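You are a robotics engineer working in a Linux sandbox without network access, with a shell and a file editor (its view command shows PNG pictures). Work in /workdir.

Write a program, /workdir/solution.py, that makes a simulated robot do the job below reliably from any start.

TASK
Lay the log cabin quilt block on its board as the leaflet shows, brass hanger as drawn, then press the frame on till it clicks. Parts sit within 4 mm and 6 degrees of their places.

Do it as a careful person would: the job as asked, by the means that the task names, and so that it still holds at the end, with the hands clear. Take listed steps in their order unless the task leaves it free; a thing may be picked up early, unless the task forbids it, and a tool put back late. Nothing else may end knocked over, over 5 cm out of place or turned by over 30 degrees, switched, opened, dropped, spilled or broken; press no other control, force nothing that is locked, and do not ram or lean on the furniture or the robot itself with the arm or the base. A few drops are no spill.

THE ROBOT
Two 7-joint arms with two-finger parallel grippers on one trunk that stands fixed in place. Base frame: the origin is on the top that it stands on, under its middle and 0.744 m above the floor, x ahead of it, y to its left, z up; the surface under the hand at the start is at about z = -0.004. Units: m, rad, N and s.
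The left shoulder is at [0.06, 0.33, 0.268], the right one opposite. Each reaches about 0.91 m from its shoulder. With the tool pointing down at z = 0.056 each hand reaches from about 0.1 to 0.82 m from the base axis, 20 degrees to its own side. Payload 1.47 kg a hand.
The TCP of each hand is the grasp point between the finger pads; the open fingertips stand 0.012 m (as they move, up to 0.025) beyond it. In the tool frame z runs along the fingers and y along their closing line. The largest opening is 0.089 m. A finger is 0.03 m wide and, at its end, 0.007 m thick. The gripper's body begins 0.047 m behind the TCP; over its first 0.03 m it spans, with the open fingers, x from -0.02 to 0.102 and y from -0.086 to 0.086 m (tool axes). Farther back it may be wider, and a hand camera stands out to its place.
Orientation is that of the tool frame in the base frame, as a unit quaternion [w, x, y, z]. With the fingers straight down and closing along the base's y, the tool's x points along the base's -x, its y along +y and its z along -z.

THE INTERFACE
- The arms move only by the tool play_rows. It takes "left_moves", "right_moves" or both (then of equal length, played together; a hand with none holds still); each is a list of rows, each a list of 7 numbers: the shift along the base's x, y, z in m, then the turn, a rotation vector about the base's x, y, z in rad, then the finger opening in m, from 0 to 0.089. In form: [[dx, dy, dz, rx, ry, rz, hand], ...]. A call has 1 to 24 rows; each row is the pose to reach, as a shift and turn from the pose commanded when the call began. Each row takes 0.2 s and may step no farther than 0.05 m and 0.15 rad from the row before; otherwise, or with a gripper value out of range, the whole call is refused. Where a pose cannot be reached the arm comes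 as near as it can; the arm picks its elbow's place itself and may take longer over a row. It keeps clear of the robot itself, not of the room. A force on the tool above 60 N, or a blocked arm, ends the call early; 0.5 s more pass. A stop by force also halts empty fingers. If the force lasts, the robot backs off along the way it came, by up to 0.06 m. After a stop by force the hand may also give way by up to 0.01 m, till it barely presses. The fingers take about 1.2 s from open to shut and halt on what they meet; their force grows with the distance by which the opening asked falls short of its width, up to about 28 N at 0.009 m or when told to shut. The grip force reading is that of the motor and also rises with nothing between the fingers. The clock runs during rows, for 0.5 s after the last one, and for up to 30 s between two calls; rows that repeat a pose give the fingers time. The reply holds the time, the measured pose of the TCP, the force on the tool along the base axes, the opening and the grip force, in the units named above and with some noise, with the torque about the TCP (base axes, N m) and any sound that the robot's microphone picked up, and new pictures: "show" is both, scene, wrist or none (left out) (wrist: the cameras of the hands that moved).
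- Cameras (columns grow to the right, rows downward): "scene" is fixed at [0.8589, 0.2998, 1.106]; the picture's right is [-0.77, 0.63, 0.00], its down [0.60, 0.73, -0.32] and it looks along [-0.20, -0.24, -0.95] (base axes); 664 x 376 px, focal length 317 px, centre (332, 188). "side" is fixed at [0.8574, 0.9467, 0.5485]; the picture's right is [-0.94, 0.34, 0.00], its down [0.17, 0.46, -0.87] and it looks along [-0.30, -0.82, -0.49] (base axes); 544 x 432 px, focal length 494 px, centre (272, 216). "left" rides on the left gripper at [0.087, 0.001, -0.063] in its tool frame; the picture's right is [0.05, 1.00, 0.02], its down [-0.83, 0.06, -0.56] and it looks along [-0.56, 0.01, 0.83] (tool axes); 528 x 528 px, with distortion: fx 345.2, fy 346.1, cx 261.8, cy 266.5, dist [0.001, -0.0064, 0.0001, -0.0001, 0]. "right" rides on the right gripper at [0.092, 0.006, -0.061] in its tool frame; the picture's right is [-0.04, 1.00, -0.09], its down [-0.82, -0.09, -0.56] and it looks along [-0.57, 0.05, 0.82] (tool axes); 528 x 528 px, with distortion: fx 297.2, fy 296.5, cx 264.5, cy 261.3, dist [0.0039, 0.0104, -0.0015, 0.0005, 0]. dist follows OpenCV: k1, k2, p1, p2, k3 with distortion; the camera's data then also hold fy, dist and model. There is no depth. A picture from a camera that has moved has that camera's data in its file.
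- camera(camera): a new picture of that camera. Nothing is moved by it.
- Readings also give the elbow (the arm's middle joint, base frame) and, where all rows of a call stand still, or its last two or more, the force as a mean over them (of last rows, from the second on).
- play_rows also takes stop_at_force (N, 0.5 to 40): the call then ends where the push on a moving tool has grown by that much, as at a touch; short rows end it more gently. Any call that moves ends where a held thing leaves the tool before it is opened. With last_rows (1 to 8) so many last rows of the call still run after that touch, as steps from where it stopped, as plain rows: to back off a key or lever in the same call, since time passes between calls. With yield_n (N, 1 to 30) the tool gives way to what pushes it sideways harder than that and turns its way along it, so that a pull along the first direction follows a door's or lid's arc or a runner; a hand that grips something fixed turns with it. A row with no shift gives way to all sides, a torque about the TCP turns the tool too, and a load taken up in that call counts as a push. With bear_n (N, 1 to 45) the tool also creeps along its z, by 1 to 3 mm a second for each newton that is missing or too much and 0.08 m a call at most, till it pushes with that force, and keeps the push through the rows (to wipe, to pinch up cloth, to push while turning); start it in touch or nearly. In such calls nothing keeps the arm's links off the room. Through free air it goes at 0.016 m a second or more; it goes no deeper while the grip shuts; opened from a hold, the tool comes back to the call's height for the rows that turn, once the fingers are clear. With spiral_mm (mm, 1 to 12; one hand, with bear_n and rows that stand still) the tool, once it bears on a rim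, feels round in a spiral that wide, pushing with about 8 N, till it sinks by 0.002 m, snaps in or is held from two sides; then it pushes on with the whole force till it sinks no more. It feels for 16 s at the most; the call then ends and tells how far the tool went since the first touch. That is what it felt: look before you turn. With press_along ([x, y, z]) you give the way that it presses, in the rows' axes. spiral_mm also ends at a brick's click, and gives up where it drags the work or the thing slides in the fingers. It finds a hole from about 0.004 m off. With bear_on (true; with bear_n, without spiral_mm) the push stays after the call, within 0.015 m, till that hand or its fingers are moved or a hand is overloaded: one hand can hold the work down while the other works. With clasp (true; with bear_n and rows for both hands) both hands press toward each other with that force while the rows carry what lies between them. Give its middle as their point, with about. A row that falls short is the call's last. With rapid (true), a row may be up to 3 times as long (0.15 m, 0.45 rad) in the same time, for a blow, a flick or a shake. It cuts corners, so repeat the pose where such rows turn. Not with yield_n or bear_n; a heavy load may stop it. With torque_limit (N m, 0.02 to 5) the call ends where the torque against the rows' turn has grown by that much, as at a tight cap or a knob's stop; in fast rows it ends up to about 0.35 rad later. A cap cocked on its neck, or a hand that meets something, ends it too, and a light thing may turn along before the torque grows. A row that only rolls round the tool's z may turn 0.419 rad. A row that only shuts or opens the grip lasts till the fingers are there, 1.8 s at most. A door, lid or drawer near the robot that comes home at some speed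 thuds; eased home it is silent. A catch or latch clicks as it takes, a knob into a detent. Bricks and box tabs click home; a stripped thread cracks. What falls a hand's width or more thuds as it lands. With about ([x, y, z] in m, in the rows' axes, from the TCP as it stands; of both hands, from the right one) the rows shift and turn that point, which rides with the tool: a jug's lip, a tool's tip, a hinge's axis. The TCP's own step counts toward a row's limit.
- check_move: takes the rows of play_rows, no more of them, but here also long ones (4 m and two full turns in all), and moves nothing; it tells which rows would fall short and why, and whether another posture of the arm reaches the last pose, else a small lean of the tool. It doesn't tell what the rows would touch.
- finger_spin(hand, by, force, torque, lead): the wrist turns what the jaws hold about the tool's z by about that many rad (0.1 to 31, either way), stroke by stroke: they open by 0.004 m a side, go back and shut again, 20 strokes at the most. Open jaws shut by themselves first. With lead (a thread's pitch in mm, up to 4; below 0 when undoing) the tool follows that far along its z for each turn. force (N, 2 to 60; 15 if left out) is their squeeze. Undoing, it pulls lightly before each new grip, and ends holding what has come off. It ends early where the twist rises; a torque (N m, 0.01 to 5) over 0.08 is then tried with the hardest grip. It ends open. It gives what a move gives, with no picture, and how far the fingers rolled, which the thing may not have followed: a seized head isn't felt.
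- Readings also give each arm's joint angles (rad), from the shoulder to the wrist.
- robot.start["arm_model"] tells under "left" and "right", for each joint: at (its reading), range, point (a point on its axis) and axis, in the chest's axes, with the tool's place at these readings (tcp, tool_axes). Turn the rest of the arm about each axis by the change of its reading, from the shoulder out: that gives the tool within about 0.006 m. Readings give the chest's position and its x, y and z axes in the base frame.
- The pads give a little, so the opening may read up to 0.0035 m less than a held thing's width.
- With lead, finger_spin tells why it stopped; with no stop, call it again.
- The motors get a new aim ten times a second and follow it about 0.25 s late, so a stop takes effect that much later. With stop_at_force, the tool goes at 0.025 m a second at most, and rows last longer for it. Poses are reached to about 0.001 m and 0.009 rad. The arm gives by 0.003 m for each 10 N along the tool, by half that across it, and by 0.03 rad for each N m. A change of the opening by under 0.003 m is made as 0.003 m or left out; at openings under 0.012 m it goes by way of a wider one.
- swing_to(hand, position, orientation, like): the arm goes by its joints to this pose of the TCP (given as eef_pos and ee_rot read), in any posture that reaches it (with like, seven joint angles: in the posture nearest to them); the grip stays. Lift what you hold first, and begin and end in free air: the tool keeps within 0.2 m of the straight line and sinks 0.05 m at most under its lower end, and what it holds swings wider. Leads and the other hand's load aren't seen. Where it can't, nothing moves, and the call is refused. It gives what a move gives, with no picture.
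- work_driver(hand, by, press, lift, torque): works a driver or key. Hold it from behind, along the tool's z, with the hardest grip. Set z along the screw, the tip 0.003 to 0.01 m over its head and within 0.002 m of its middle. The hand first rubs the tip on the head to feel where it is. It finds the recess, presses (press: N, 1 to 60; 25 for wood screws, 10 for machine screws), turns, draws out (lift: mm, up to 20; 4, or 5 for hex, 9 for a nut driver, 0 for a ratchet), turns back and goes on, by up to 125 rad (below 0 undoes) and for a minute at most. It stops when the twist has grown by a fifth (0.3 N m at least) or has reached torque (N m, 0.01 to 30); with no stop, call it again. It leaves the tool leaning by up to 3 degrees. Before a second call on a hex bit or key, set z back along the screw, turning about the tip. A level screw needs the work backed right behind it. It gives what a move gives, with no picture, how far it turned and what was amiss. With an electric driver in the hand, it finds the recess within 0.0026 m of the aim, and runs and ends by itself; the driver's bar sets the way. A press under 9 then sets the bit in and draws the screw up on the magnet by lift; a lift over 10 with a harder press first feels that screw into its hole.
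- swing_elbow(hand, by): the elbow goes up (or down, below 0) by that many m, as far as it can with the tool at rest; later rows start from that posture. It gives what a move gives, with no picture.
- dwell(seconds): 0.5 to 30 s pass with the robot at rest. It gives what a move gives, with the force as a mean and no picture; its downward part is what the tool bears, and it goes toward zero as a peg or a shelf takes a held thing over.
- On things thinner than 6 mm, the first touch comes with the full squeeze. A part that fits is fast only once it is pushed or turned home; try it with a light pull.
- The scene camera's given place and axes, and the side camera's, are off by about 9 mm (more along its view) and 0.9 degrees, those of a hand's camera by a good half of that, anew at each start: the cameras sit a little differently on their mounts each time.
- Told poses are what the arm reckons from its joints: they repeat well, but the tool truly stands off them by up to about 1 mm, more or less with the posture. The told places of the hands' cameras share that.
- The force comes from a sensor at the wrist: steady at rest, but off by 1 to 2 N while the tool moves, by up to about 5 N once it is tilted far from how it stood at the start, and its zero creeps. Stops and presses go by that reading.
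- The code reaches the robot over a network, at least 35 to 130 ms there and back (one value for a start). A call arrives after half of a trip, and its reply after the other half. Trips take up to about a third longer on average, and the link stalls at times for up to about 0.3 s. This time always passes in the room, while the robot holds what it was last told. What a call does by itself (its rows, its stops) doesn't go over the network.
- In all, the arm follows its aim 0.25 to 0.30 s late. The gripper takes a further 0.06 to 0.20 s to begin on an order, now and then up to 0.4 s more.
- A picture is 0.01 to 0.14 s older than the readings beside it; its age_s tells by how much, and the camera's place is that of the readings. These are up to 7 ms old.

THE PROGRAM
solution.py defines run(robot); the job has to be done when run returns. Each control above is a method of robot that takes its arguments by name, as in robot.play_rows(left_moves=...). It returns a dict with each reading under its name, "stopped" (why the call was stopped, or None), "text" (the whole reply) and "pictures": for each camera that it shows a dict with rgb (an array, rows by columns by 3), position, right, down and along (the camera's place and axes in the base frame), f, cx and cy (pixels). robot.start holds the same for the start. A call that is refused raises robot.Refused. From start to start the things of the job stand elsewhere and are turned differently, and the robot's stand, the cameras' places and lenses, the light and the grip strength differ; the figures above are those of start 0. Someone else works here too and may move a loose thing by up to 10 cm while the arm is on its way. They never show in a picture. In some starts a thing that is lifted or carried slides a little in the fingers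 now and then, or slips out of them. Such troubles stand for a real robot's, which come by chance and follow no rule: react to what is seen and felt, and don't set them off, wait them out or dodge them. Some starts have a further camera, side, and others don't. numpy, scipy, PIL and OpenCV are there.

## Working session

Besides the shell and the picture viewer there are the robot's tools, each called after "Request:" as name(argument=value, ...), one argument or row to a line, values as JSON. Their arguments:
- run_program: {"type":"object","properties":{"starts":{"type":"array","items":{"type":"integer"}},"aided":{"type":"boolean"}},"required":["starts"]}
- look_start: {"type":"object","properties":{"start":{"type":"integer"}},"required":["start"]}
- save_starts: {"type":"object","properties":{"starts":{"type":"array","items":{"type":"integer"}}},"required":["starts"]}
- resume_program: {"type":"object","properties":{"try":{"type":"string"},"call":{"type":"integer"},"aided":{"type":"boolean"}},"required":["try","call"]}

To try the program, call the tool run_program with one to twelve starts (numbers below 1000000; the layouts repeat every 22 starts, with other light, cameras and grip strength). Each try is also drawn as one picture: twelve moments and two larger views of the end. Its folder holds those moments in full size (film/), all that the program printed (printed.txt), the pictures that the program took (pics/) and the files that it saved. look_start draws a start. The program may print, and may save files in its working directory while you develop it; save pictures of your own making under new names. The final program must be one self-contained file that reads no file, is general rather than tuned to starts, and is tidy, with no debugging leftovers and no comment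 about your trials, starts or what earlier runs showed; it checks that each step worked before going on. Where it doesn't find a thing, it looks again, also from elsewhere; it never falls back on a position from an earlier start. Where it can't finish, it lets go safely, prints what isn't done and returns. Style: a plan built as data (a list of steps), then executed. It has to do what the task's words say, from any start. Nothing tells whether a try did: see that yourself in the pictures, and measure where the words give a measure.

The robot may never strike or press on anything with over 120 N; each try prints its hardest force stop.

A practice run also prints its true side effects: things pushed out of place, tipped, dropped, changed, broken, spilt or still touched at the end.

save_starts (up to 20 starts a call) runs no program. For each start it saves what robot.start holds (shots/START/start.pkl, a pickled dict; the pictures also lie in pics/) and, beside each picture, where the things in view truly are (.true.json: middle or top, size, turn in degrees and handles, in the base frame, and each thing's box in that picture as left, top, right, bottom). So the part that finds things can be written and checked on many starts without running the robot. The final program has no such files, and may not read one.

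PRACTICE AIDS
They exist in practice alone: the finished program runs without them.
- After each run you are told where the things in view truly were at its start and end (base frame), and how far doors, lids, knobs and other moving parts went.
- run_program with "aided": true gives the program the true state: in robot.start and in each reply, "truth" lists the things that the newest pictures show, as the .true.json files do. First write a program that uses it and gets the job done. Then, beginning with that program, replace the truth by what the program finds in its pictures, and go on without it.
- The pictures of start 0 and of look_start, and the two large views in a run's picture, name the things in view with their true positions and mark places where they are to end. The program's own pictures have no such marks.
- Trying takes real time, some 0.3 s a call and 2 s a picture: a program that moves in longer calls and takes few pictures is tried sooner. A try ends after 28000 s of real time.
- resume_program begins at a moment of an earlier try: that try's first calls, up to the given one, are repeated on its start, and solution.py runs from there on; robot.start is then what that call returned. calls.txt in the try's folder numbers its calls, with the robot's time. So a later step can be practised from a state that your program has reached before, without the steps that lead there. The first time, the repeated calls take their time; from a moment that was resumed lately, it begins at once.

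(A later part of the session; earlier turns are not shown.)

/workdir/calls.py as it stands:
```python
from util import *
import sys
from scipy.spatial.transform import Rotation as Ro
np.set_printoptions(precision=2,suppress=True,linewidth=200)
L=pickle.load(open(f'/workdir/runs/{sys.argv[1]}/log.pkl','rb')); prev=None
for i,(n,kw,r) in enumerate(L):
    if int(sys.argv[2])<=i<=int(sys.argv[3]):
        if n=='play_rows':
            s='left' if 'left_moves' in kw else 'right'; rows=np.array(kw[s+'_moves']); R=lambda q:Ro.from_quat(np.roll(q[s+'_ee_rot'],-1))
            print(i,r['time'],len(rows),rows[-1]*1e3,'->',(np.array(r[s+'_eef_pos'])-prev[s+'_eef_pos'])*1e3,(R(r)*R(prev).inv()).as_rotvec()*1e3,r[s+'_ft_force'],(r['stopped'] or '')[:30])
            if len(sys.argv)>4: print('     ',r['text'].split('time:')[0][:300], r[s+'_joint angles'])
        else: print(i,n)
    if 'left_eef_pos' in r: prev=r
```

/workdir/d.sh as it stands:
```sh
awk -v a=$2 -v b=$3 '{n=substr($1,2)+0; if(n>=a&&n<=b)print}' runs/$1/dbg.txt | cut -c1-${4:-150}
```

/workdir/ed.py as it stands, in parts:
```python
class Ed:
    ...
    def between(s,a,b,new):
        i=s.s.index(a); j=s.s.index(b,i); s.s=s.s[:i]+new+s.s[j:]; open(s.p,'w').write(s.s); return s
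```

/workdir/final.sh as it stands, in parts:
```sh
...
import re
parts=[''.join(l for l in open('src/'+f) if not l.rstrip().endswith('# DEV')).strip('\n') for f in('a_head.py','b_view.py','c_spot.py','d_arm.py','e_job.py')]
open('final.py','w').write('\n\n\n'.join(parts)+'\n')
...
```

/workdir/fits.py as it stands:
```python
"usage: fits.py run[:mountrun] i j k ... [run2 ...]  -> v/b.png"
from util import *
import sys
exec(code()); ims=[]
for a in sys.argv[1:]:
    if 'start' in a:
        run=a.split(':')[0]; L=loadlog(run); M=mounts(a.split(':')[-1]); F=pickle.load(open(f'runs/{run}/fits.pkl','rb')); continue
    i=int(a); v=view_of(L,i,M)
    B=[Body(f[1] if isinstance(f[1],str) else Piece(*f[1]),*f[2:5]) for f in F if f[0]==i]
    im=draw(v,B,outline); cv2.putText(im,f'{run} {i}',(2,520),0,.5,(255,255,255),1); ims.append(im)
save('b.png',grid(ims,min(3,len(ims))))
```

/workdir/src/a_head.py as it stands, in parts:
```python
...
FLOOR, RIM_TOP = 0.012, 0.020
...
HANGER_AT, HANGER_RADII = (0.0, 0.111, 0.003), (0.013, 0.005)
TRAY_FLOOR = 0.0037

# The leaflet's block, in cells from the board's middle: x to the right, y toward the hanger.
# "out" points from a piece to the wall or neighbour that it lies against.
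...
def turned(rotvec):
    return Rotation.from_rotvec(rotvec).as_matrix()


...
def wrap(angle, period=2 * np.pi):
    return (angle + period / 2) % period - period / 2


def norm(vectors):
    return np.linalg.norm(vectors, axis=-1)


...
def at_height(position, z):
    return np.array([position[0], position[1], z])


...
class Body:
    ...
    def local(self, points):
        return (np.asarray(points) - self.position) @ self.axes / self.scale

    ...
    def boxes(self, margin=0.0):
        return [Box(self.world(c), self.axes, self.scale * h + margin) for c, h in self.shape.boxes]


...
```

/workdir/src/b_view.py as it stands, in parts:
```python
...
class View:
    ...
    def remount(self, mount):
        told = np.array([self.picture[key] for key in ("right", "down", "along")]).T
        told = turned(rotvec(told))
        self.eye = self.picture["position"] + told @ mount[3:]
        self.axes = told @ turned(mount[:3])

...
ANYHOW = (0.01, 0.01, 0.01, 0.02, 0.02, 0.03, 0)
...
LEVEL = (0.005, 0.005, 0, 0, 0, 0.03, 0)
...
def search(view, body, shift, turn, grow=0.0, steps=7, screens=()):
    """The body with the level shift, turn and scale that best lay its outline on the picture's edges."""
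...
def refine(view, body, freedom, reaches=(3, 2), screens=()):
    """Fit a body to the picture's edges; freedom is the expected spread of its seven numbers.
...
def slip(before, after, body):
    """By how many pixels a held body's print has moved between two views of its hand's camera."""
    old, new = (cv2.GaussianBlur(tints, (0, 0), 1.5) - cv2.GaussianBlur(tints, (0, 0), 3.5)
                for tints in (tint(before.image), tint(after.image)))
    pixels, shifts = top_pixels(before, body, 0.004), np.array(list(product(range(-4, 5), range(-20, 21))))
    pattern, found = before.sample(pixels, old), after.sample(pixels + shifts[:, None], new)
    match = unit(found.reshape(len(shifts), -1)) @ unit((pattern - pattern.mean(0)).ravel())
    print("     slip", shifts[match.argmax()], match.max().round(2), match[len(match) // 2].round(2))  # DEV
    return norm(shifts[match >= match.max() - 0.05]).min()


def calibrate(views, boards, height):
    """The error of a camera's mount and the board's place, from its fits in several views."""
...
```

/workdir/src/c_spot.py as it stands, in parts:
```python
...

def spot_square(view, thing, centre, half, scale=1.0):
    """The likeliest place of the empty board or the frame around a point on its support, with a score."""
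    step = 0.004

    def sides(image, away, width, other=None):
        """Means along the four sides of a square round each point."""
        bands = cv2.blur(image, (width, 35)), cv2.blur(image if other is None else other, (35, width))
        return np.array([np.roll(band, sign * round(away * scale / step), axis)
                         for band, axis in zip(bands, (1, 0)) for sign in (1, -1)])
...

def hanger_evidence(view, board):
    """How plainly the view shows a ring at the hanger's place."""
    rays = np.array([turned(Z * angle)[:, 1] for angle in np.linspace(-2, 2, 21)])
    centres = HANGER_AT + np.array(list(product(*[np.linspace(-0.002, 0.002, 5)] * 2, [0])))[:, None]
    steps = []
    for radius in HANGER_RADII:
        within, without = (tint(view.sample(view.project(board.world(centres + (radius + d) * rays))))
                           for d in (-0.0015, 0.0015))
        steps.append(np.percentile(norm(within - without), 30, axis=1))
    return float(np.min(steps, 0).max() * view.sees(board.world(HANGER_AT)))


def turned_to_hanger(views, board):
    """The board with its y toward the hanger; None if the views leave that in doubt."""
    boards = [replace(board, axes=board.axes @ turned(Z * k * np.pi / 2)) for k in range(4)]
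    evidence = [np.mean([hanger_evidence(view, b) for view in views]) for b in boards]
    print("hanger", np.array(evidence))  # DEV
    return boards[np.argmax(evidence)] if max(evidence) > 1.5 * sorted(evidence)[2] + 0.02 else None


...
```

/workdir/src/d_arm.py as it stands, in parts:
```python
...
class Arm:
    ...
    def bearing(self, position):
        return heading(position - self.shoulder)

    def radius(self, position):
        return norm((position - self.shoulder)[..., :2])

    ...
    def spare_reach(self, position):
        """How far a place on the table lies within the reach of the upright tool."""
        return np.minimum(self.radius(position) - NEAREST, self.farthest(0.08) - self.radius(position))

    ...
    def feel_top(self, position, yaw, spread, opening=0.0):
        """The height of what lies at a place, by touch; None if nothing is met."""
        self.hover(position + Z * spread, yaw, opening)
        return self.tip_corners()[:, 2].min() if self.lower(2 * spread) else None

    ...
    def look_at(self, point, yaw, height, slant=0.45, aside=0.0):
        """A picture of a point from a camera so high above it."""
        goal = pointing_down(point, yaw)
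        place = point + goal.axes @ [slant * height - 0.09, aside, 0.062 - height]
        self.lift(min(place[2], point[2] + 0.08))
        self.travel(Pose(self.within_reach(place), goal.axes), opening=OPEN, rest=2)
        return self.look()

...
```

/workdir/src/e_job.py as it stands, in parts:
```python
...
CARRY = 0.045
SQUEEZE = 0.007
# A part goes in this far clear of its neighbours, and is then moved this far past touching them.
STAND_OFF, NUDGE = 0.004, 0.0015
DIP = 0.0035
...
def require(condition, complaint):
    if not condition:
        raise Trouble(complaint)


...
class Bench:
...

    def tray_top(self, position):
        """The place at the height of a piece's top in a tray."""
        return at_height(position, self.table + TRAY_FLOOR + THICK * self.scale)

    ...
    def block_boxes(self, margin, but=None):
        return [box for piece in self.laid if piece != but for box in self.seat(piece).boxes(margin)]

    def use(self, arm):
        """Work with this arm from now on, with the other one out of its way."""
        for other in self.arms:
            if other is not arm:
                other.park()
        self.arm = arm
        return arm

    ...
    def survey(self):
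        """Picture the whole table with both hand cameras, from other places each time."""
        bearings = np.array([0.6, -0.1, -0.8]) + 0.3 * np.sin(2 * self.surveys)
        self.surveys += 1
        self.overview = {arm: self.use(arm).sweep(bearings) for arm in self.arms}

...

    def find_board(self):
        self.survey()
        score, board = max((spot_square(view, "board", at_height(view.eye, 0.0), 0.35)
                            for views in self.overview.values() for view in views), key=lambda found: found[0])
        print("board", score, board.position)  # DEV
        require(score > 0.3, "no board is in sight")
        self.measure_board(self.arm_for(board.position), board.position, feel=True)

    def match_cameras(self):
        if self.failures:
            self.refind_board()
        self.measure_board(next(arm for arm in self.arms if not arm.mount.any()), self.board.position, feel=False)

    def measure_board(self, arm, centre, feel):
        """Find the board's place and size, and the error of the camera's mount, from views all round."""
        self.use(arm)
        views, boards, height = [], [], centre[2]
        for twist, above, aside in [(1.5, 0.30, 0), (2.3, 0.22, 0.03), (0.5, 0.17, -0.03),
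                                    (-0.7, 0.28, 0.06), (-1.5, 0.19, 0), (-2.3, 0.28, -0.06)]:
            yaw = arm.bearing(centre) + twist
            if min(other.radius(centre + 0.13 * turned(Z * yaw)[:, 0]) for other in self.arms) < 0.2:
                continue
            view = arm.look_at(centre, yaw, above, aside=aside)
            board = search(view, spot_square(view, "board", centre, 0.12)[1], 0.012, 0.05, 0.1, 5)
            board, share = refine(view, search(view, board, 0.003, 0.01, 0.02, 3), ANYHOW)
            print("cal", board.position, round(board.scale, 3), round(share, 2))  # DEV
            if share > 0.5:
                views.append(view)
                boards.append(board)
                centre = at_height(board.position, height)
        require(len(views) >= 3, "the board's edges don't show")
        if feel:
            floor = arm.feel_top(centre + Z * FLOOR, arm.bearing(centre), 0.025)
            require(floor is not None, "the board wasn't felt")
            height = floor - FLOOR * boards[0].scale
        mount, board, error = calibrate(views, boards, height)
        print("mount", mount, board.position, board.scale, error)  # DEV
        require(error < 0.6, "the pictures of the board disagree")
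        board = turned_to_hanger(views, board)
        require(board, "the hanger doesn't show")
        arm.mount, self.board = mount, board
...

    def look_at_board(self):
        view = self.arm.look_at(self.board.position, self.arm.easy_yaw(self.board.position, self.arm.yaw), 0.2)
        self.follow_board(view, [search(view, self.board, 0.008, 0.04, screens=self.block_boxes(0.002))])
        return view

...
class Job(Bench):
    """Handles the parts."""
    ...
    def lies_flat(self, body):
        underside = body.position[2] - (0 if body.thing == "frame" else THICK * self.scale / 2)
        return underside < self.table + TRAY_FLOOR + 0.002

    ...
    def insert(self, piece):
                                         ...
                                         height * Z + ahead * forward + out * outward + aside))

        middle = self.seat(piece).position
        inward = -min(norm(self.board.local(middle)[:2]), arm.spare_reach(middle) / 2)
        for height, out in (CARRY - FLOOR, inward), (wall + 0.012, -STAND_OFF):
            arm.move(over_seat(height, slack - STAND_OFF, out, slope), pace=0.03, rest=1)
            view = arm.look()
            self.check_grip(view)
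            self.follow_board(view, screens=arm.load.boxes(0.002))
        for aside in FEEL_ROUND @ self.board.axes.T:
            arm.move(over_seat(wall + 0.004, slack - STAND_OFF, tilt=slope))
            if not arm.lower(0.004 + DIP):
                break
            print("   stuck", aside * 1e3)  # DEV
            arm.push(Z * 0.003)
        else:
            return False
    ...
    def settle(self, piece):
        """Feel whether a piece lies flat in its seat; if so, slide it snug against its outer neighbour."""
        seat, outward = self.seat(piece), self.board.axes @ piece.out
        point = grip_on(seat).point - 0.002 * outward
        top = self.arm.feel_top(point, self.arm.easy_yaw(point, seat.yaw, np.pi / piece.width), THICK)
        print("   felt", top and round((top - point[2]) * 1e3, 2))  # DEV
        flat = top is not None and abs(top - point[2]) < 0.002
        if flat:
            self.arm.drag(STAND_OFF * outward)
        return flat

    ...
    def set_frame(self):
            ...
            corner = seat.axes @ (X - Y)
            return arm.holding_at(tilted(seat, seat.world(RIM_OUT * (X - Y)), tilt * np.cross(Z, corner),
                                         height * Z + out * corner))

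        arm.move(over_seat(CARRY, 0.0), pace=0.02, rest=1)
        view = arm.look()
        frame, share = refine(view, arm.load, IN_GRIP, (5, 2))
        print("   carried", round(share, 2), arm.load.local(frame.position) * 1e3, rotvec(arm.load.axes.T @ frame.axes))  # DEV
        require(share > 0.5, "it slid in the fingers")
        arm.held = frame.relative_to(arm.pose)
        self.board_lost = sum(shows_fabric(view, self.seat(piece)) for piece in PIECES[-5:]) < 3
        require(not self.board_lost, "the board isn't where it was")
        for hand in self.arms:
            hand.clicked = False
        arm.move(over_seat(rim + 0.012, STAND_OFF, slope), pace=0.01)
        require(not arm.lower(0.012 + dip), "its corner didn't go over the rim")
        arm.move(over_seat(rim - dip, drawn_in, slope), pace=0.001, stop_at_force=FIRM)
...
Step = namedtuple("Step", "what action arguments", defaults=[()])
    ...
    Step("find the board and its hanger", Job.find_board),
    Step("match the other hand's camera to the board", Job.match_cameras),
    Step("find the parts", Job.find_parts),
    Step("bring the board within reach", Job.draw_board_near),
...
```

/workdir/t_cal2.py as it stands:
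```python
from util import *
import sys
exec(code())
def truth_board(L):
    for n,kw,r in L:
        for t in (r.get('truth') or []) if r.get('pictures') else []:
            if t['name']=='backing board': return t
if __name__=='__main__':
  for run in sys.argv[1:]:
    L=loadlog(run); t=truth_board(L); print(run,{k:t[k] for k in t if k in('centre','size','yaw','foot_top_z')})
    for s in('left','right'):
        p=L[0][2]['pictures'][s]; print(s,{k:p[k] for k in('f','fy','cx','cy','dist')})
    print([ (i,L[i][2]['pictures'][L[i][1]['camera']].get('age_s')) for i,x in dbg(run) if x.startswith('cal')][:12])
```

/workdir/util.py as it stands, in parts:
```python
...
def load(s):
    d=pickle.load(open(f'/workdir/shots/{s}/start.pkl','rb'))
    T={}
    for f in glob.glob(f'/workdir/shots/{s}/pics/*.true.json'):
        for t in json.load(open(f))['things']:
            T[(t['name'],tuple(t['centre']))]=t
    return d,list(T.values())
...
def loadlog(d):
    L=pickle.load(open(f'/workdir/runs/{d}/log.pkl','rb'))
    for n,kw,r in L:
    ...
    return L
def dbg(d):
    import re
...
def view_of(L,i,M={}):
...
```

```bash
cd /workdir && cat > t_felt.py <<'E'
from util import *
import sys
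for r in sorted(glob.glob(f'runs/{sys.argv[1]}_*')):
    run=r[5:]; L=pickle.load(open(r+'/log.pkl','rb')); D={'left':[],'right':[]}; T={'left':[],'right':[]}; first=None
    for i,x in dbg(run):
        if x.startswith('cal') and not first: first=L[i][1]['camera']
        s='left' if 'left_moves' in L[i][1] else 'right'
        if x.startswith('   felt') and 'None' not in x and abs(float(x.split()[-1]))<3: D[s].append(float(x.split()[-1]))
        if x.startswith('   top') and 2<float(x.split()[-1])<6.5: T[s].append(float(x.split()[-1]))
    f=lambda v:f'{np.mean(v):5.2f}±{np.std(v):.2f}({len(v):2d})' if v else ' '*14
    print(run,first[0],'felt',f(D['left']),f(D['right']),'tray',f(T['left']),f(T['right']),max(T['left']+T['right']+[0]))
E
python t_felt.py "03[023]"; cat t_slip.py; grep -h "slip" runs/033_start38/dbg.txt runs/033_start43/dbg.txt | grep -E " 0\.[34][0-9]* 0"
```

```text
030_start22 l felt  0.29±0.05( 4)  0.73±0.10( 9) tray  3.74±0.11( 4)  4.57±0.14(13) 4.81
030_start23 l felt -0.10±0.14( 9) -0.04±0.15( 4) tray  3.85±0.12( 5)  3.87±0.08( 7) 4.01
030_start24 l felt  0.06±0.13(11) -0.58±0.07( 2) tray  4.00±0.12(10)  3.45±0.15( 7) 4.14
030_start25 l felt -0.09±0.00( 1)                tray  3.79±0.13(12)  4.43±0.00( 1) 4.43
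030_start26 l felt -0.14±0.13( 4) -0.66±0.11( 9) tray  3.94±0.06( 5)  3.18±0.11(11) 4.04
030_start27 l felt -0.37±0.08( 3) -0.34±0.16( 8) tray  3.57±0.11(15)  3.34±0.13( 8) 3.74
030_start28 l felt -0.06±0.20( 5) -0.60±0.13( 8) tray  4.09±0.08( 6)  3.25±0.11(10) 4.19
030_start29 r felt  1.15±0.11( 4) -0.19±0.19( 9) tray  5.08±0.06( 4)  3.88±0.17(11) 5.14
032_start18 l felt -0.21±0.15(13)                tray  4.46±0.15(17)  2.88±0.11( 2) 4.8
032_start25 l felt -0.11±0.11(13)                tray  4.02±0.23(12)  4.30±0.11( 6) 4.47
032_start27 l felt -0.33±0.08( 4) -0.28±0.12( 9) tray  3.67±0.10( 5)  3.43±0.11( 9) 3.81
032_start35 l felt  0.24±0.08( 8)  0.48±0.04( 5) tray  4.21±0.12( 4)  4.46±0.13(10) 4.72
032_start40 l felt  0.00±0.12(14)                tray  4.19±0.08(16)  4.12±0.12( 2) 4.36
032_start45 l felt -0.04±0.15( 9) -0.34±0.10( 4) tray  3.88±0.08( 4)  3.50±0.09( 7) 3.99
032_start47 l felt -0.30±0.08(13)                tray  3.93±0.24(14)  4.28±0.09( 7) 4.37
032_start48 l felt -0.24±0.05( 4)  0.24±0.11( 9) tray  3.83±0.12( 3)  3.98±0.12( 9) 4.17
033_start34 l felt -0.45±0.15(12) -0.29±0.00( 1) tray  3.29±0.28(10)  3.24±0.08( 7) 3.78
033_start36 l felt  0.05±0.08( 4)  0.16±0.12( 9) tray  3.84±0.09( 3)  3.79±0.14( 9) 3.97
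033_start37 l felt  0.04±0.08( 9)  0.78±0.11( 5) tray  4.22±0.13( 6)  4.82±0.06( 7) 4.92
033_start38 l felt -0.09±0.13(13)                tray  3.91±0.15(13)  4.93±0.00( 1) 4.93
033_start39 l felt -0.17±0.08( 4)  0.04±0.11( 9) tray  3.81±0.12( 3)  3.67±0.09( 9) 3.97
033_start42 l felt  0.22±0.20( 4) -0.14±0.12( 9) tray  4.12±0.08( 3)  3.79±0.08( 9) 4.23
033_start43 l felt -0.20±0.07(16)  0.11±0.00( 1) tray  3.81±0.12(12)  3.88±0.11( 4) 4.03
033_start44 l felt -0.24±0.10( 4) -1.30±0.14( 9) tray  3.66±0.04( 3)  2.45±0.15( 9) 3.7
033_start46 l felt                               tray  4.15±0.02( 2)  3.94±0.00( 1) 4.17
033_start50 l felt  0.08±0.11( 4)  1.47±0.11( 9) tray  4.54±0.11( 5)  4.97±0.26(13) 5.35
033_start51 l felt  0.52±0.04( 4)  0.56±0.08( 9) tray  4.36±0.08( 3)  4.19±0.12( 9) 4.45
033_start52 l felt                               tray  4.03±0.11(12)                4.2
from util import *
import sys
exec(code())
def slip2(before, after, body):
    old, new = (cv2.GaussianBlur(t, (0, 0), 1.5) - cv2.GaussianBlur(t, (0, 0), 3.5) for t in (tint(before.image), tint(after.image)))
    shifts = np.array(list(product(range(-4, 5), range(-20, 21))))
    out=[]
    P=top_pixels(before, body, 0.004)
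    for part in np.array_split(P, 2)+[P]:
        pattern, found = before.sample(part, old)[:,:,], after.sample(part + shifts[:, None], new)
        match = unit((found - found.mean(1, keepdims=True)).reshape(len(shifts),-1)) @ unit((pattern - pattern.mean(0)).ravel())
        out.append((int(shifts[match.argmax()][1]), round(float(match.max()),2), round(float(match[len(match) // 2]),2), round(float(norm(shifts[match >= match.max() - 0.05]).min()),1)))
    return out
for run in sys.argv[1:]:
    L=loadlog(run); M=mounts(run); F=pickle.load(open(f'runs/{run}/fits.pkl','rb')); done=set(); n=0; q=[]
    for i,t in dbg(run):
        if t.strip().startswith('held'):
            f=[f for f in F if f[0]==i][-1]; k=0
            if isinstance(f[1],str): break
            b=Body(Piece(*f[1]),*f[2:5]); v0=view_of(L,i,M)
        if t.strip().startswith('slip') and i not in done:
            done.add(i); k+=1
            if k>2: continue
            o=slip2(v0,view_of(L,i,M),b); n+=1; q.append(o[2][1])
            if max(x[3] for x in o)>1.5: print(run,i,name(b.thing)[:8],*o)
    print(run,n,np.percentile(q,[0,10,50]))
[558 867s]      slip [1 8] 0.39 0.17
[582 912s]      slip [1 7] 0.39 0.14
[606 956s]      slip [4 7] 0.37 0.16
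[630 999s]      slip [ 0 -1] 0.38 0.32
[632 1000s]      slip [ 0 -1] 0.37 0.32
[674 1037s]      slip [ 1 -2] 0.39 0.23
[676 1038s]      slip [3 8] 0.43 0.13
[701 1083s]      slip [-2  6] 0.43 0.23
[727 1129s]      slip [-4  8] 0.41 0.24
[753 1177s]      slip [-2  6] 0.38 0.24
[755 1178s]      slip [ 0 -2] 0.37 0.22
```

```bash
cd /workdir && sh d.sh 033_start38 548 560; sh d.sh 033_start43 664 678; python fits.py 033_start38 $(sh d.sh 033_start38 548 560 | grep held | tr -d '[' | cut -d' ' -f1) 558 033_start43 $(sh d.sh 033_start43 664 678 | grep held | tr -d '[' | cut -d' ' -f1) 676 032_start47 900 032_start40 731
```

```text
[548 853s]    top 2.33 -0.3
[551 856s]    hover 1.0 1.85 [ 0.1666 -0.3175  0.    ] -0.004
[554 860s]    gap 0.0188 0.0185 8.7
[555 860s]    held 0.78 [0.0516 0.1939 0.0907] [-0.      0.0085  0.0003] [-0.0509 -0.1827 23.7339]
[558 867s]      slip [1 8] 0.39 0.17
[558 867s] Couldn't lay the cream 2 x 1 piece yet: it slid in the fingers
[666 1026s]    hover 0.94 2.38 [-0.0229  0.037   0.    ] -0.0061
[669 1030s]    gap 0.0192 0.0193 7.6
[670 1030s]    held 0.94 [ 0.0599 -0.0055  0.274 ] [ 0.     -0.004   0.0002] [ 0.1652  0.0054 24.9895]
[674 1037s]      slip [ 1 -2] 0.39 0.23
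[674 1037s]    board [1.0] [0.0956 0.0233] 0.0018
[676 1038s]      slip [3 8] 0.43 0.13
[676 1038s] Couldn't lay the cream 2 x 1 piece yet: it slid in the fingers
```

View /workdir/v/b.png

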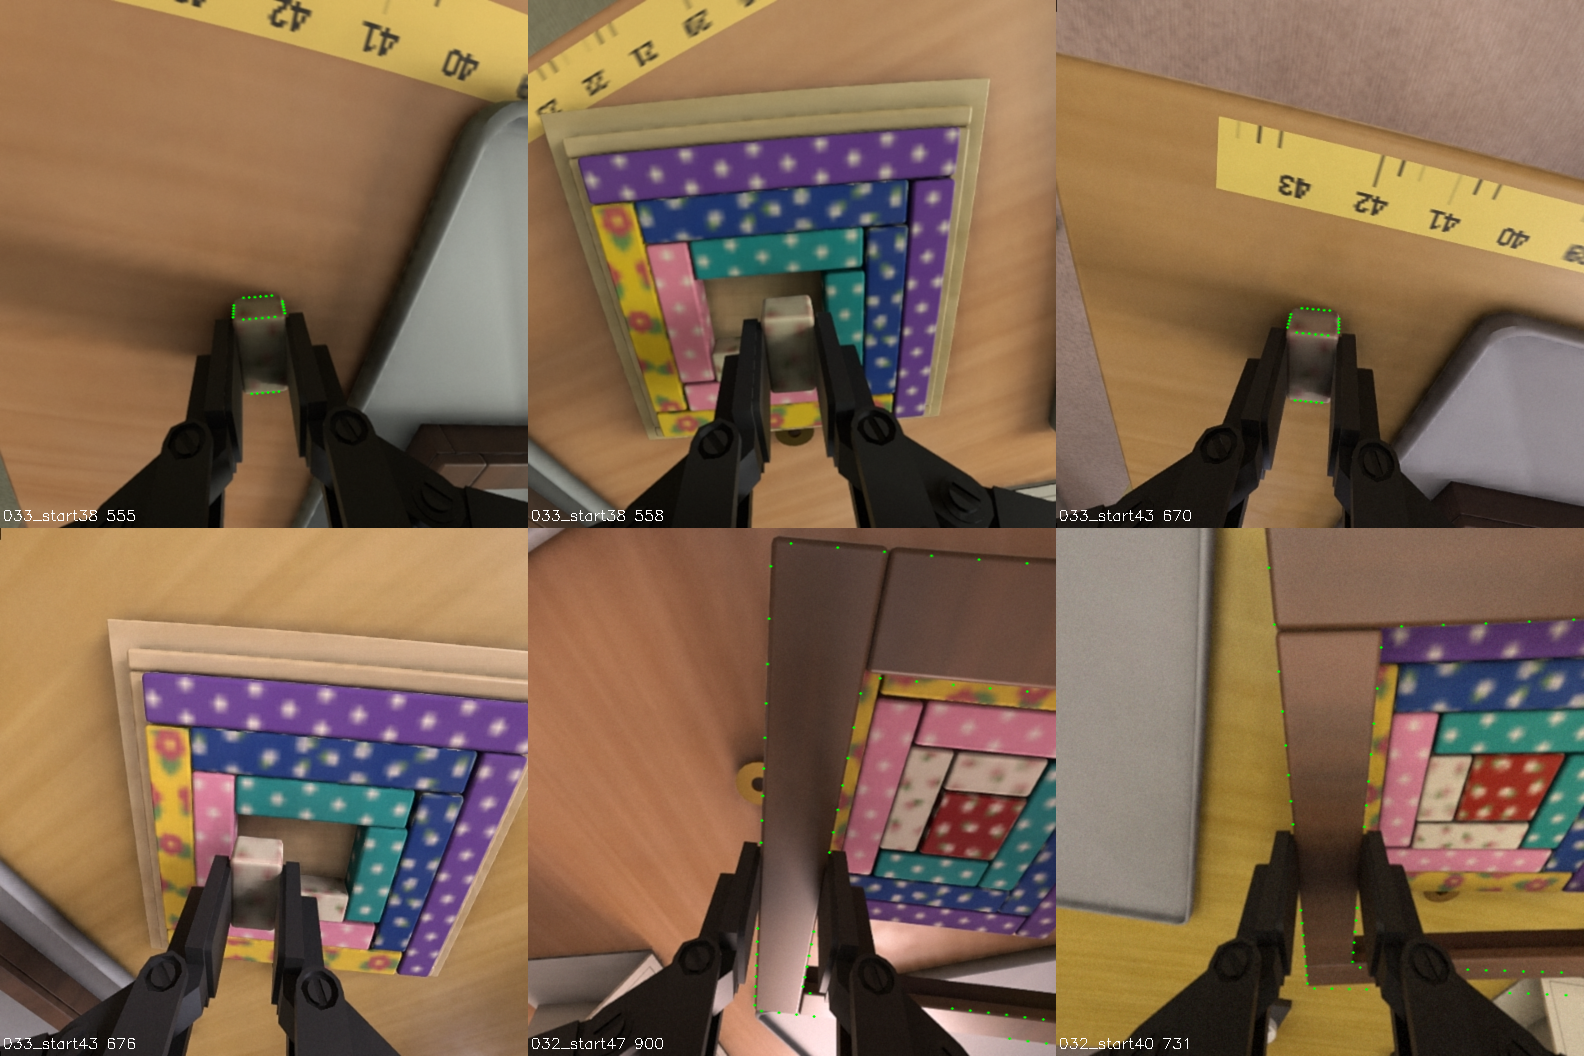

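```bash
cd /workdir && cp -r src src_bak033 && python - <<'E'
from ed import Ed
e=Ed('b_view.py')
e('''    return norm(shifts[match >= match.max() - 0.05]).min()''','''    doubt = max(0.05, 0.7 - match.max())
    return norm(shifts[match >= match.max() - doubt]).min()''')
e=Ed('e_job.py')
e.between('''    def find_board(self):''','''    def look_at_board(self):''','''    def find_board(self):
        """Find the board, and match each hand's camera to it."""
        self.survey()
        score, board = max((spot_square(view, "board", at_height(view.eye, 0.0), 0.35, scale)
                            for views in self.overview.values() for view in views for scale in SCALES),
                           key=lambda found: found[0])
        print("board", score, board.position)  # DEV
        require(score > self.eased(0.3), "no board is in sight")
        near, far = sorted(self.arms, key=lambda arm: -arm.spare_reach(board.position))
        first = self.measure_board(near, board.position, feel=True)
        second = self.measure_board(far, first.position, feel=False)
        require(abs(first.scale - second.scale) < 0.015, "the cameras disagree on its size")
        self.board = replace(second, scale=(first.scale + second.scale) / 2)

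    def measure_board(self, arm, centre, feel):
        """The board's place and size from views all round, which also give the error of the camera's mount."""
        self.use(arm).mount = np.zeros(6)
        views, boards, height = [], [], centre[2]
        for twist, above, aside in [(1.5, 0.30, 0), (2.3, 0.22, 0.03), (0.5, 0.17, -0.03),
                                    (-0.7, 0.28, 0.06), (-1.5, 0.19, 0), (-2.3, 0.28, -0.06)]:
            yaw = arm.bearing(centre) + twist + 0.3 * np.sin(2 * self.failures)
            if min(other.radius(centre + 0.13 * turned(Z * yaw)[:, 0]) for other in self.arms) < 0.2:
                continue
            view = arm.look_at(centre, yaw, above, aside=aside)
            board, share = fit_board(view, centre)
            print("cal", board.position, round(board.scale, 3), round(share, 2))  # DEV
            if share > self.eased(0.6):
                views.append(view)
                boards.append(board)
                centre = at_height(board.position, height)
        require(len(views) >= 3, "the board's edges don't show")
        if feel:
            floor = arm.feel_top(centre + Z * FLOOR, arm.bearing(centre), 0.025)
            require(floor is not None, "the board wasn't felt")
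            height = floor - FLOOR * boards[0].scale
        mount, board, error = calibrate(views, boards, height)
        print("mount", mount, board.position, board.scale, error)  # DEV
        require(error < 0.6, "the pictures of the board disagree")
        board = turned_to_hanger(views, board)
        require(board, "the hanger doesn't show")
        arm.mount = mount
        for view in self.overview[arm]:
            view.remount(mount)
        return board

    def follow_board(self, view, guesses=(), screens=(), least=0.4):
        """Bring the board's place up to date."""
        known, fits = self.board, []
        for self.board in [*guesses, known]:
            fits.append(refine(view, self.board, LEVEL, (6, 3, 2), [*screens, *self.block_boxes(0.002)]))
        board, share = max(fits, key=lambda fit: fit[1])
        print("   board", [round(f[1], 2) for f in fits], known.local(board.position)[:2] * 1e3, round(wrap(board.yaw - known.yaw), 4))  # DEV
        self.board_lost = share < least
        require(not self.board_lost, "the board isn't where it was")
        self.board = board

''')
e('''    def tray_top(self, position):''','''    def eased(self, least):
        """The least score that will do; poor light keeps scores low, so less is asked after each failure."""
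        return least / (1 + 0.3 * self.failures)

    def tray_top(self, position):''')
e('''self.follow_board(view, screens=arm.load.boxes(0.002))''','''self.follow_board(view, screens=arm.load.boxes(0.002), least=self.eased(0.35))''')
e('''require(share > 0.5, "it slid in the fingers")''','''require(share > self.eased(0.5), "it slid in the fingers")''')
e('''    Step("match the other hand's camera to the board", Job.match_cameras),
''','')
e('''return underside < self.table + TRAY_FLOOR + 0.002''','''return underside < self.table + TRAY_FLOOR + FELT_WITHIN''')
e('''abs(top - point[2]) < 0.002
''','''abs(top - point[2]) < FELT_WITHIN
''')
e('''SQUEEZE = 0.007
''','''SQUEEZE = 0.007
FELT_WITHIN = 0.0027
''')
e=Ed('c_spot.py')
e('''def hanger_evidence(view, board):''','''def fit_board(view, centre):
    """The empty board near a point, at the size that fits best, with the share of its outline on edges."""
    _, board = max((spot_square(view, "board", centre, 0.12, scale) for scale in SCALES), key=lambda found: found[0])
    board = search(view, replace(board, scale=1.0), 0.012, 0.05, 0.2, 5)
    return refine(view, search(view, board, 0.003, 0.01, 0.02, 3), ANYHOW)


def hanger_evidence(view, board):''')
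e('''centre, half, scale=1.0):''','''centre, half, scale):''')
e=Ed('a_head.py')
e('''TRAY_FLOOR = 0.0037
''','''TRAY_FLOOR = 0.0037
SCALES = (0.9, 1.0, 1.1)
''')
E
cat ed.py; grep -n "def look_at_board" -B3 -A3 src/e_job.py
cat > t_cal4.py <<'E'
from t_cal2 import *
from multiprocessing import Pool
import time
def one(run):
    L=loadlog(run); D=dbg(run); s=run; t=truth_board(L)
    ms=[(i,x) for i,x in D if x.startswith('mount')]; P=np.array(ms[-1][1].split('[')[2].split(']')[0].split(),float)
    i0=[i for i,x in D if x.startswith('board')][0]; t0=time.time()
    S=[spot_square(v,'board',at_height(v.eye,0.),.35,k) for i in range(i0+1) if L[i][0]=='camera' for v in [view_of(L,i)] for k in SCALES]
    near=lambda b:b is not None and norm((b.position-P)[:2])<.05
    s+=f" {t['size'][1]/.224:.3f} sv {max([q for q,b in S if near(b)]+[0]):.2f} ({max([q for q,b in S if near(b) and b.scale==1]+[0]):.2f}) vs {max(q for q,b in S if not near(b)):.2f} ({max(q for q,b in S if not near(b) and b.scale==1):.2f}) {time.time()-t0:.0f}s"
    for k,(j,_) in enumerate((ms[0],ms[-1])):
        I=[i for i,x in D if x.startswith('cal') and i<=j][-6:]; I=[i for i in I if L[i][1]['camera']==L[I[-1]][1]['camera']]
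        V=[view_of(L,i) for i in I]; Fs=[fit_board(v,at_height(P,P[2]*k)) for v in V]
        m,b,e=calibrate([v for v,f in zip(V,Fs) if f[1]>.6],[f[0] for f in Fs if f[1]>.6],P[2])
        s+=f" | {min(f[1] for f in Fs):.2f} {min(f[0].scale for f in Fs):.2f}-{max(f[0].scale for f in Fs):.2f} {b.scale:.3f} {e:.2f}"
    return s
if __name__=='__main__':
    for s in Pool(2).imap(one,[r[5:] for r in sorted(glob.glob(f'runs/{sys.argv[1]}_*'))]): print(s,flush=True)
E
time OMP_NUM_THREADS=1 python t_cal4.py "03[03]"
```

```text
class Ed:
    def __init__(s,p): s.p='/workdir/src/'+p; s.s=open(s.p).read()
    def __call__(s,a,b):
        assert s.s.count(a)==1,(s.s.count(a),a)
        s.s=s.s.replace(a,b); open(s.p,'w').write(s.s); return s
    def between(s,a,b,new):
        i=s.s.index(a); j=s.s.index(b,i); s.s=s.s[:i]+new+s.s[j:]; open(s.p,'w').write(s.s); return s
202-        require(not self.board_lost, "the board isn't where it was")
203-        self.board = board
204-
205:    def look_at_board(self):
206-        view = self.arm.look_at(self.board.position, self.arm.easy_yaw(self.board.position, self.arm.yaw), 0.2)
207-        self.follow_board(view, [search(view, self.board, 0.008, 0.04, screens=self.block_boxes(0.002))])
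208-        return view
030_start22 1.058 sv 1.23 (1.06) vs 0.32 (0.31) 4s | 0.84 1.07-1.09 1.056 0.24 | 0.71 1.10-1.14 1.058 0.28
030_start23 1.071 sv 1.19 (1.19) vs 0.34 (0.34) 4s | 0.83 1.07-1.09 1.071 0.22 | 0.70 1.04-1.05 1.070 0.30
030_start24 0.924 sv 0.87 (0.68) vs 0.42 (0.20) 4s | 0.95 0.91-0.92 0.920 0.21 | 0.60 0.84-0.95 0.919 0.19
030_start25 1.027 sv 1.17 (1.17) vs 0.19 (0.18) 4s | 0.90 1.01-1.02 1.029 0.23 | 0.82 1.02-1.02 1.027 0.30
030_start26 0.969 sv 1.03 (1.03) vs 0.22 (0.21) 4s | 0.98 0.95-0.96 0.966 0.24 | 0.95 0.99-1.01 0.969 0.20
030_start27 0.969 sv 1.07 (0.91) vs 0.28 (0.22) 4s | 0.95 0.90-0.93 0.966 0.21 | 0.94 0.93-0.94 0.964 0.18
030_start28 1.004 sv 1.06 (1.06) vs 0.34 (0.31) 4s | 0.94 0.97-0.99 1.006 0.27 | 0.96 0.99-0.99 1.003 0.19
030_start29 1.049 sv 1.10 (1.01) vs 0.29 (0.26) 4s | 0.74 1.04-1.05 1.048 0.23 | 0.86 1.06-1.09 1.053 0.26
033_start34 1.058 sv 1.01 (1.01) vs 0.37 (0.37) 4s | 0.94 0.97-1.00 1.056 0.22 | 0.95 1.06-1.06 1.057 0.28
033_start36 1.004 sv 1.07 (1.07) vs 0.21 (0.21) 4s | 0.80 1.01-1.04 1.005 0.26 | 0.90 0.97-0.99 1.002 0.21
033_start37 1.022 sv 1.09 (1.09) vs 0.45 (0.45) 4s | 0.96 1.02-1.02 1.018 0.20 | 0.94 1.00-1.01 1.017 0.25
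033_start38 0.946 sv 0.97 (0.68) vs 0.27 (0.25) 4s | 0.93 0.92-0.93 0.945 0.29 | 0.67 0.88-0.97 0.942 0.23
033_start39 0.991 sv 1.07 (1.07) vs 0.30 (0.25) 4s | 0.87 0.97-0.97 0.988 0.27 | 0.88 0.97-0.97 0.988 0.20
033_start42 0.955 sv 1.01 (1.01) vs 0.23 (0.23) 4s | 0.99 0.98-1.00 0.952 0.22 | 0.96 0.97-0.97 0.950 0.22
033_start43 0.982 sv 1.18 (0.95) vs 0.29 (0.23) 4s | 0.93 0.94-0.96 0.982 0.22 | 0.88 0.94-0.96 0.982 0.24
033_start44 1.058 sv 1.16 (1.08) vs 0.28 (0.28) 4s | 0.78 1.05-1.06 1.056 0.22 | 0.78 1.01-1.02 1.056 0.24
033_start46 0.924 sv 1.05 (0.64) vs 0.33 (0.30) 4s | 0.96 0.89-0.91 0.926 0.24 | 0.96 0.93-0.94 0.922 0.17
033_start50 1.004 sv 1.03 (1.03) vs 0.40 (0.40) 4s | 0.99 1.01-1.01 1.003 0.22 | 0.92 0.99-1.00 1.004 0.20
033_start51 1.049 sv 1.24 (1.19) vs 0.41 (0.31) 4s | 0.75 1.09-1.11 1.053 0.23 | 0.29 0.96-1.05 1.048 0.19
033_start52 0.960 sv 0.97 (0.90) vs 0.30 (0.28) 4s | 0.93 0.94-0.95 0.961 0.35 | 0.83 0.99-1.00 0.957 0.23
real	1m39.611s
user	3m13.568s
sys	0m3.098s
```

```bash
cd /workdir && python - <<'E'
from ed import Ed
e=Ed('c_spot.py')
e.between('''    _, board = max((spot_square(view, "board", centre, 0.12, scale)''','''def hanger_evidence''','''    guesses = [search(view, spot_square(view, "board", centre, 0.12, scale)[1], 0.012, 0.05, 0.07) for scale in SCALES]
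    return max((refine(view, search(view, guess, 0.003, 0.01, 0.02, 3), ANYHOW) for guess in guesses),
               key=lambda fit: fit[1])


''')
E
time OMP_NUM_THREADS=1 python t_cal4.py "03[023]" | cut -d' ' -f1,2,10-
```

```text
030_start22 1.058 | 0.84 1.07-1.09 1.056 0.24 | 0.81 1.10-1.14 1.058 0.28
030_start23 1.071 | 0.83 1.07-1.08 1.071 0.22 | 0.68 1.03-1.05 1.070 0.30
030_start24 0.924 | 0.95 0.91-0.92 0.920 0.21 | 0.97 0.93-0.95 0.920 0.19
030_start25 1.027 | 0.90 1.02-1.03 1.029 0.23 | 0.82 1.02-1.03 1.027 0.30
030_start26 0.969 | 0.98 0.95-0.96 0.966 0.24 | 0.95 0.99-1.01 0.969 0.20
030_start27 0.969 | 0.95 0.90-0.93 0.966 0.21 | 0.94 0.93-0.95 0.964 0.18
030_start28 1.004 | 0.94 0.97-0.99 1.006 0.27 | 0.96 0.98-0.99 1.004 0.20
030_start29 1.049 | 0.74 1.04-1.05 1.048 0.22 | 0.81 1.07-1.08 1.053 0.26
032_start18 1.058 | 0.92 1.03-1.05 1.053 0.28 | 0.77 1.07-1.08 1.058 0.21
032_start25 1.027 | 0.87 1.02-1.03 1.029 0.25 | 0.75 1.02-1.03 1.028 0.28
032_start27 0.969 | 0.96 0.90-0.93 0.966 0.22 | 0.94 0.93-0.95 0.963 0.23
032_start35 0.960 | 0.99 0.98-1.01 0.962 0.23 | 0.88 0.96-0.97 0.959 0.19
032_start40 1.058 | 0.80 1.04-1.05 1.054 0.25 | 0.84 1.03-1.05 1.054 0.22
032_start45 1.071 | 0.84 1.05-1.06 1.071 0.21 | 0.92 1.05-1.06 1.068 0.23
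032_start47 1.027 | 0.88 0.99-1.00 1.029 0.25 | 0.83 0.96-0.99 1.028 0.27
032_start48 0.969 | 0.92 0.95-0.96 0.970 0.22 | 0.92 0.96-0.96 0.968 0.18
033_start34 1.058 | 0.94 0.97-1.00 1.056 0.22 | 0.96 1.06-1.07 1.057 0.28
033_start36 1.004 | 0.80 1.02-1.03 1.005 0.26 | 0.91 0.97-0.99 1.002 0.21
033_start37 1.022 | 0.96 1.02-1.03 1.018 0.20 | 0.94 1.00-1.01 1.017 0.25
033_start38 0.946 | 0.93 0.92-0.93 0.945 0.28 | 0.73 0.93-0.97 0.940 0.28
033_start39 0.991 | 0.87 0.97-0.98 0.988 0.27 | 0.88 0.96-0.97 0.988 0.20
033_start42 0.955 | 0.99 0.98-1.00 0.952 0.22 | 0.96 0.96-0.98 0.950 0.22
033_start43 0.982 | 0.93 0.94-0.96 0.982 0.22 | 0.87 0.94-0.96 0.982 0.23
033_start44 1.058 | 0.78 1.05-1.05 1.056 0.22 | 0.77 1.01-1.03 1.056 0.24
033_start46 0.924 | 0.96 0.89-0.91 0.926 0.24 | 0.96 0.93-0.94 0.922 0.17
033_start50 1.004 | 0.99 1.02-1.02 1.003 0.22 | 0.92 0.99-1.00 1.004 0.20
033_start51 1.049 | 0.78 1.08-1.12 1.053 0.23 | 0.70 1.05-1.05 1.049 0.23
033_start52 0.960 | 0.94 0.95-0.95 0.961 0.35 | 0.83 0.99-1.01 0.957 0.23
real	3m57.500s
user	7m43.842s
sys	0m6.080s
```

```bash
cd /workdir && python - <<'E'
from ed import Ed
Ed('e_job.py')('require(score > self.eased(0.3), "no board','require(score > self.eased(0.6), "no board')
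E
python calls.py 033_start37 128 136 | cut -c1-200; python calls.py 033_start37 402 410 | cut -c1-200; python - <<'E'
import pickle
for run,i in(('033_start37',135),('033_start37',409),('032_start35',387)):
    L=pickle.load(open(f'/workdir/runs/{run}/log.pkl','rb'))
    t=L[i][2]['text']; print({k:v for k,v in L[i][1].items() if 'moves' not in k},[l for l in t.split('\n') if not l.startswith(('left_','right_','chest'))])
E
sh d.sh 033_start43 322 357
```

```text
128 236.5 3 [ 0. -0.  0.  0.  0.  0. 25.] -> [1.  0.8 0.2] [-7.15 -5.46  0.9 ] [0.3, -0.1, -0.1] 
129 237.7 3 [ 0.1  -0.13 25.    0.    0.    0.   25.  ] -> [-0.1 -0.5 25.8] [0. 0. 0.] [0.1, -0.6, 0.4] 
130 238.6 1 [-2.1  -2.33 -6.56 -5.14 -3.9  -0.26 25.  ] -> [-1.5 -2.2 -6.5] [-6.37 -7.89 -9.  ] [0.4, -0.3, 0.3] 
131 240.2 3 [0. 0. 0. 0. 0. 0. 0.] -> [-0.3  0.  -0.2] [ 0.12 -0.16  8.94] [0.4, 0.0, 0.5] 
132 241.9 8 [  0.   0. -32.   0.   0.   0.   0.] -> [  0.2  -0.3 -15.9] [0. 0. 0.] [0.5, -0.3, 1.3] stopped in row 6 (left hand): 
133 243.2 3 [ 0.  0. -2.  0.  0.  0.  0.] -> [ 0.1 -0.1 -0.1] [-2.68 -0.91  0.02] [0.8, -0.9, 3.8] 
134 244.9 5 [ 3.18  2.42  0.    0.    0.   -0.    0.  ] -> [3.3 1.8 0.2] [ 4.41  4.61 -5.34] [-0.1, -1.3, 3.5] 
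135 245.9 1 [ 0.  0. 20.  0.  0. -0.  0.] -> [-0.6  0.7 17.3] [0.87 1.75 0.91] [0.2, -0.5, 0.2] 
136 247.5 5 [ 0.  0. 45.  0.  0.  0.  0.] -> [ 0.1 -0.1 45.6] [0. 0. 0.] [0.4, -0.4, 0.1] 
402 647.2 1 [ 0.11 -0.55 -8.   -0.02  0.03 -0.46 12.93] -> [ 0.3  0.1 -7.2] [ 1.77 -0.78 -2.74] [0.9, -0.2, -0.6] 
403 648.2 2 [ 0.    0.   -7.5   0.   -0.    0.   12.93] -> [-0.3 -0.2 -8.7] [-1.79  0.88  0.06] [0.8, -0.3, -0.6] 
404 650.0 6 [ 3.36 -4.36  0.   -0.   -0.    0.   12.93] -> [ 2.5 -2.9  1.6] [ 4.5  -0.06  2.58] [-0.3, 2.3, -0.2] 
405 651.1 2 [-1.98  2.57  0.    0.    0.   -0.   12.93] -> [-0.5  0.3 -1.5] [-4.5   0.06 -2.58] [0.9, -0.2, -0.8] 
406 653.7 14 [ -1.52   1.97 -19.14 -54.75 -42.17   0.    12.93] -> [-1.   3.2 -8.8] [-53.39 -45.1   -2.02] [1.6, 0.5, -0.2] stopped in row 10 (right hand)
407 654.8 2 [ 0.    0.    1.   -0.   -0.   -0.   12.93] -> [-0.7 -0.1  1.6] [0. 0. 0.] [1.8, 1.0, 0.0] 
408 656.6 6 [-4.36 -3.36  0.   -0.   -0.   -0.   12.93] -> [-1.6 -1.6  3.2] [ 5.42 -7.11 -1.8 ] [5.3, 3.7, 3.5] 
409 658.9 3 [ 0.  0.  0. -0.  0.  0. 25.] -> [0.2 0.2 0.3] [-0.02 -0.01  2.68] [1.7, 0.9, 0.1] 
410 660.5 5 [ 0.  0. 45.  0.  0.  0. 25.] -> [-3.2 -2.3 41.2] [-9.89  7.08 -0.02] [0.8, -0.3, -0.6] 
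{} ['time: 245.9', "left joints allow a turn about the tool's z of: [2.967, -4.189]"]
{} ['time: 658.9', "right joints allow a turn about the tool's z of: [1.92, -5.236]"]
{'stop_at_force': 10.0} ['time: 630.6', "right joints allow a turn about the tool's z of: [2.618, -4.363]"]
[324 510s]    felt -0.29
[330 516s]    board [0.99, 0.99] [ 0.0946 -0.0054] 0.0006
[334 525s]    felt -0.29
[340 531s]    board [0.8, 0.8] [-0.1071  0.1343] -0.0016
[344 539s]    felt -0.2
[350 545s]    board [0.99, 0.99] [ 0.1172 -0.1663] 0.0015
[354 553s]    felt -0.23
[357 557s] Couldn't lay the blue 5 x 1 piece yet: it didn't go in
```

```bash
cd /workdir && sh d.sh 033_start43 272 312; sh d.sh 033_start43 372 392;  python calls.py 033_start43 284 290 | cut -c1-160; python fits.py 033_start43 $(sh d.sh 033_start43 270 312 | grep held | tr -d '[' | cut -d' ' -f1) 281 283
```

```text
[274 446s]    hover 0.54 1.17 [-7.7672  1.2306  0.    ] -0.0127
[277 450s]    gap 0.0192 0.0193 8.0
[278 450s]    held 0.62 [0.0058 0.1622 0.5192] [-0.      0.0085 -0.0004] [-0.0691 -0.1594 24.3486]
[281 454s]      slip [0 0] 0.59 0.59
[281 454s]    board [0.95] [ 0.1869 -0.2605] 0.0012
[283 456s]      slip [0 0] 0.57 0.57
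[283 456s]    board [0.9] [-0.0958  0.2168] 0.0006
[285 458s]    stuck [0. 0. 0.]
[288 461s]    stuck [-0.3583  1.5138  0.    ]
[291 465s]    stuck [ 0.3583 -1.5138  0.    ]
[294 468s]    stuck [1.5138 0.3583 0.    ]
[297 472s]    stuck [-1.5138 -0.3583  0.    ]
[300 475s]    stuck [1.1555 1.8721 0.    ]
[303 478s]    stuck [-1.1555 -1.8721  0.    ]
[306 482s]    stuck [-1.8721  1.1555  0.    ]
[309 486s]    stuck [ 1.8721 -1.1555  0.    ]
[374 585s]    gap 0.0192 0.0193 7.8
[375 585s]    held 0.67 [-0.3436  0.0398 -0.1196] [-0.      0.0034  0.0032] [-0.4556 -0.0391 25.1761]
[378 590s]      slip [0 0] 0.96 0.96
[378 590s]    board [1.0] [0.1525 0.1203] -0.0003
[380 591s]      slip [0 0] 0.97 0.97
[380 591s]    board [1.0] [ 0.0238 -0.1089] 0.0003
[383 595s]    pushed [-3.8  2.   3. ] -1.1
[385 598s]    down 7.42 [0.5 1.2 2. ] [0.02 0.07 0.01] -0.49
[392 608s]    felt -0.11
284 456.4 1 [-0.21  0.01 -8.    0.03 -0.02  0.55 12.25] -> [-0.3  0.3 -7. ] [0. 0. 0.] [0.5, 0.5, 0.1] 
285 457.5 2 [-0.    0.   -7.5  -0.   -0.    0.   12.25] -> [ 0.2 -0.2 -2.3] [0. 0. 0.] [0.4, 0.3, -0.2] stopped in row 2 (left hand): 
286 458.9 4 [-0.    0.    3.   -0.   -0.   -0.   12.25] -> [-0.1  0.   2.8] [0. 0. 0.] [0.6, 0.6, -0.1] 
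287 459.6 1 [-0.36  1.51 -0.75  0.    0.   -0.   12.25] -> [-0.9  2.3  0. ] [0. 0. 0.] [0.7, 0.2, -0.3] 
288 460.9 2 [ 0.    0.   -7.5  -0.   -0.    0.   12.25] -> [ 0.6 -1.1 -3.7] [0. 0. 0.] [0.4, 0.1, -0.5] stopped in row 2 (left hand): 
289 462.3 4 [ 0.    0.    3.   -0.   -0.    0.   12.25] -> [0.  0.  3.5] [0. 0. 0.] [0.5, -0.2, -0.3] 
290 463.1 1 [ 0.72 -3.03  0.19  0.    0.    0.   12.25] -> [ 0.9 -2.3 -0.2] [0. 0. 0.] [0.2, 0.2, -0.2] 
```

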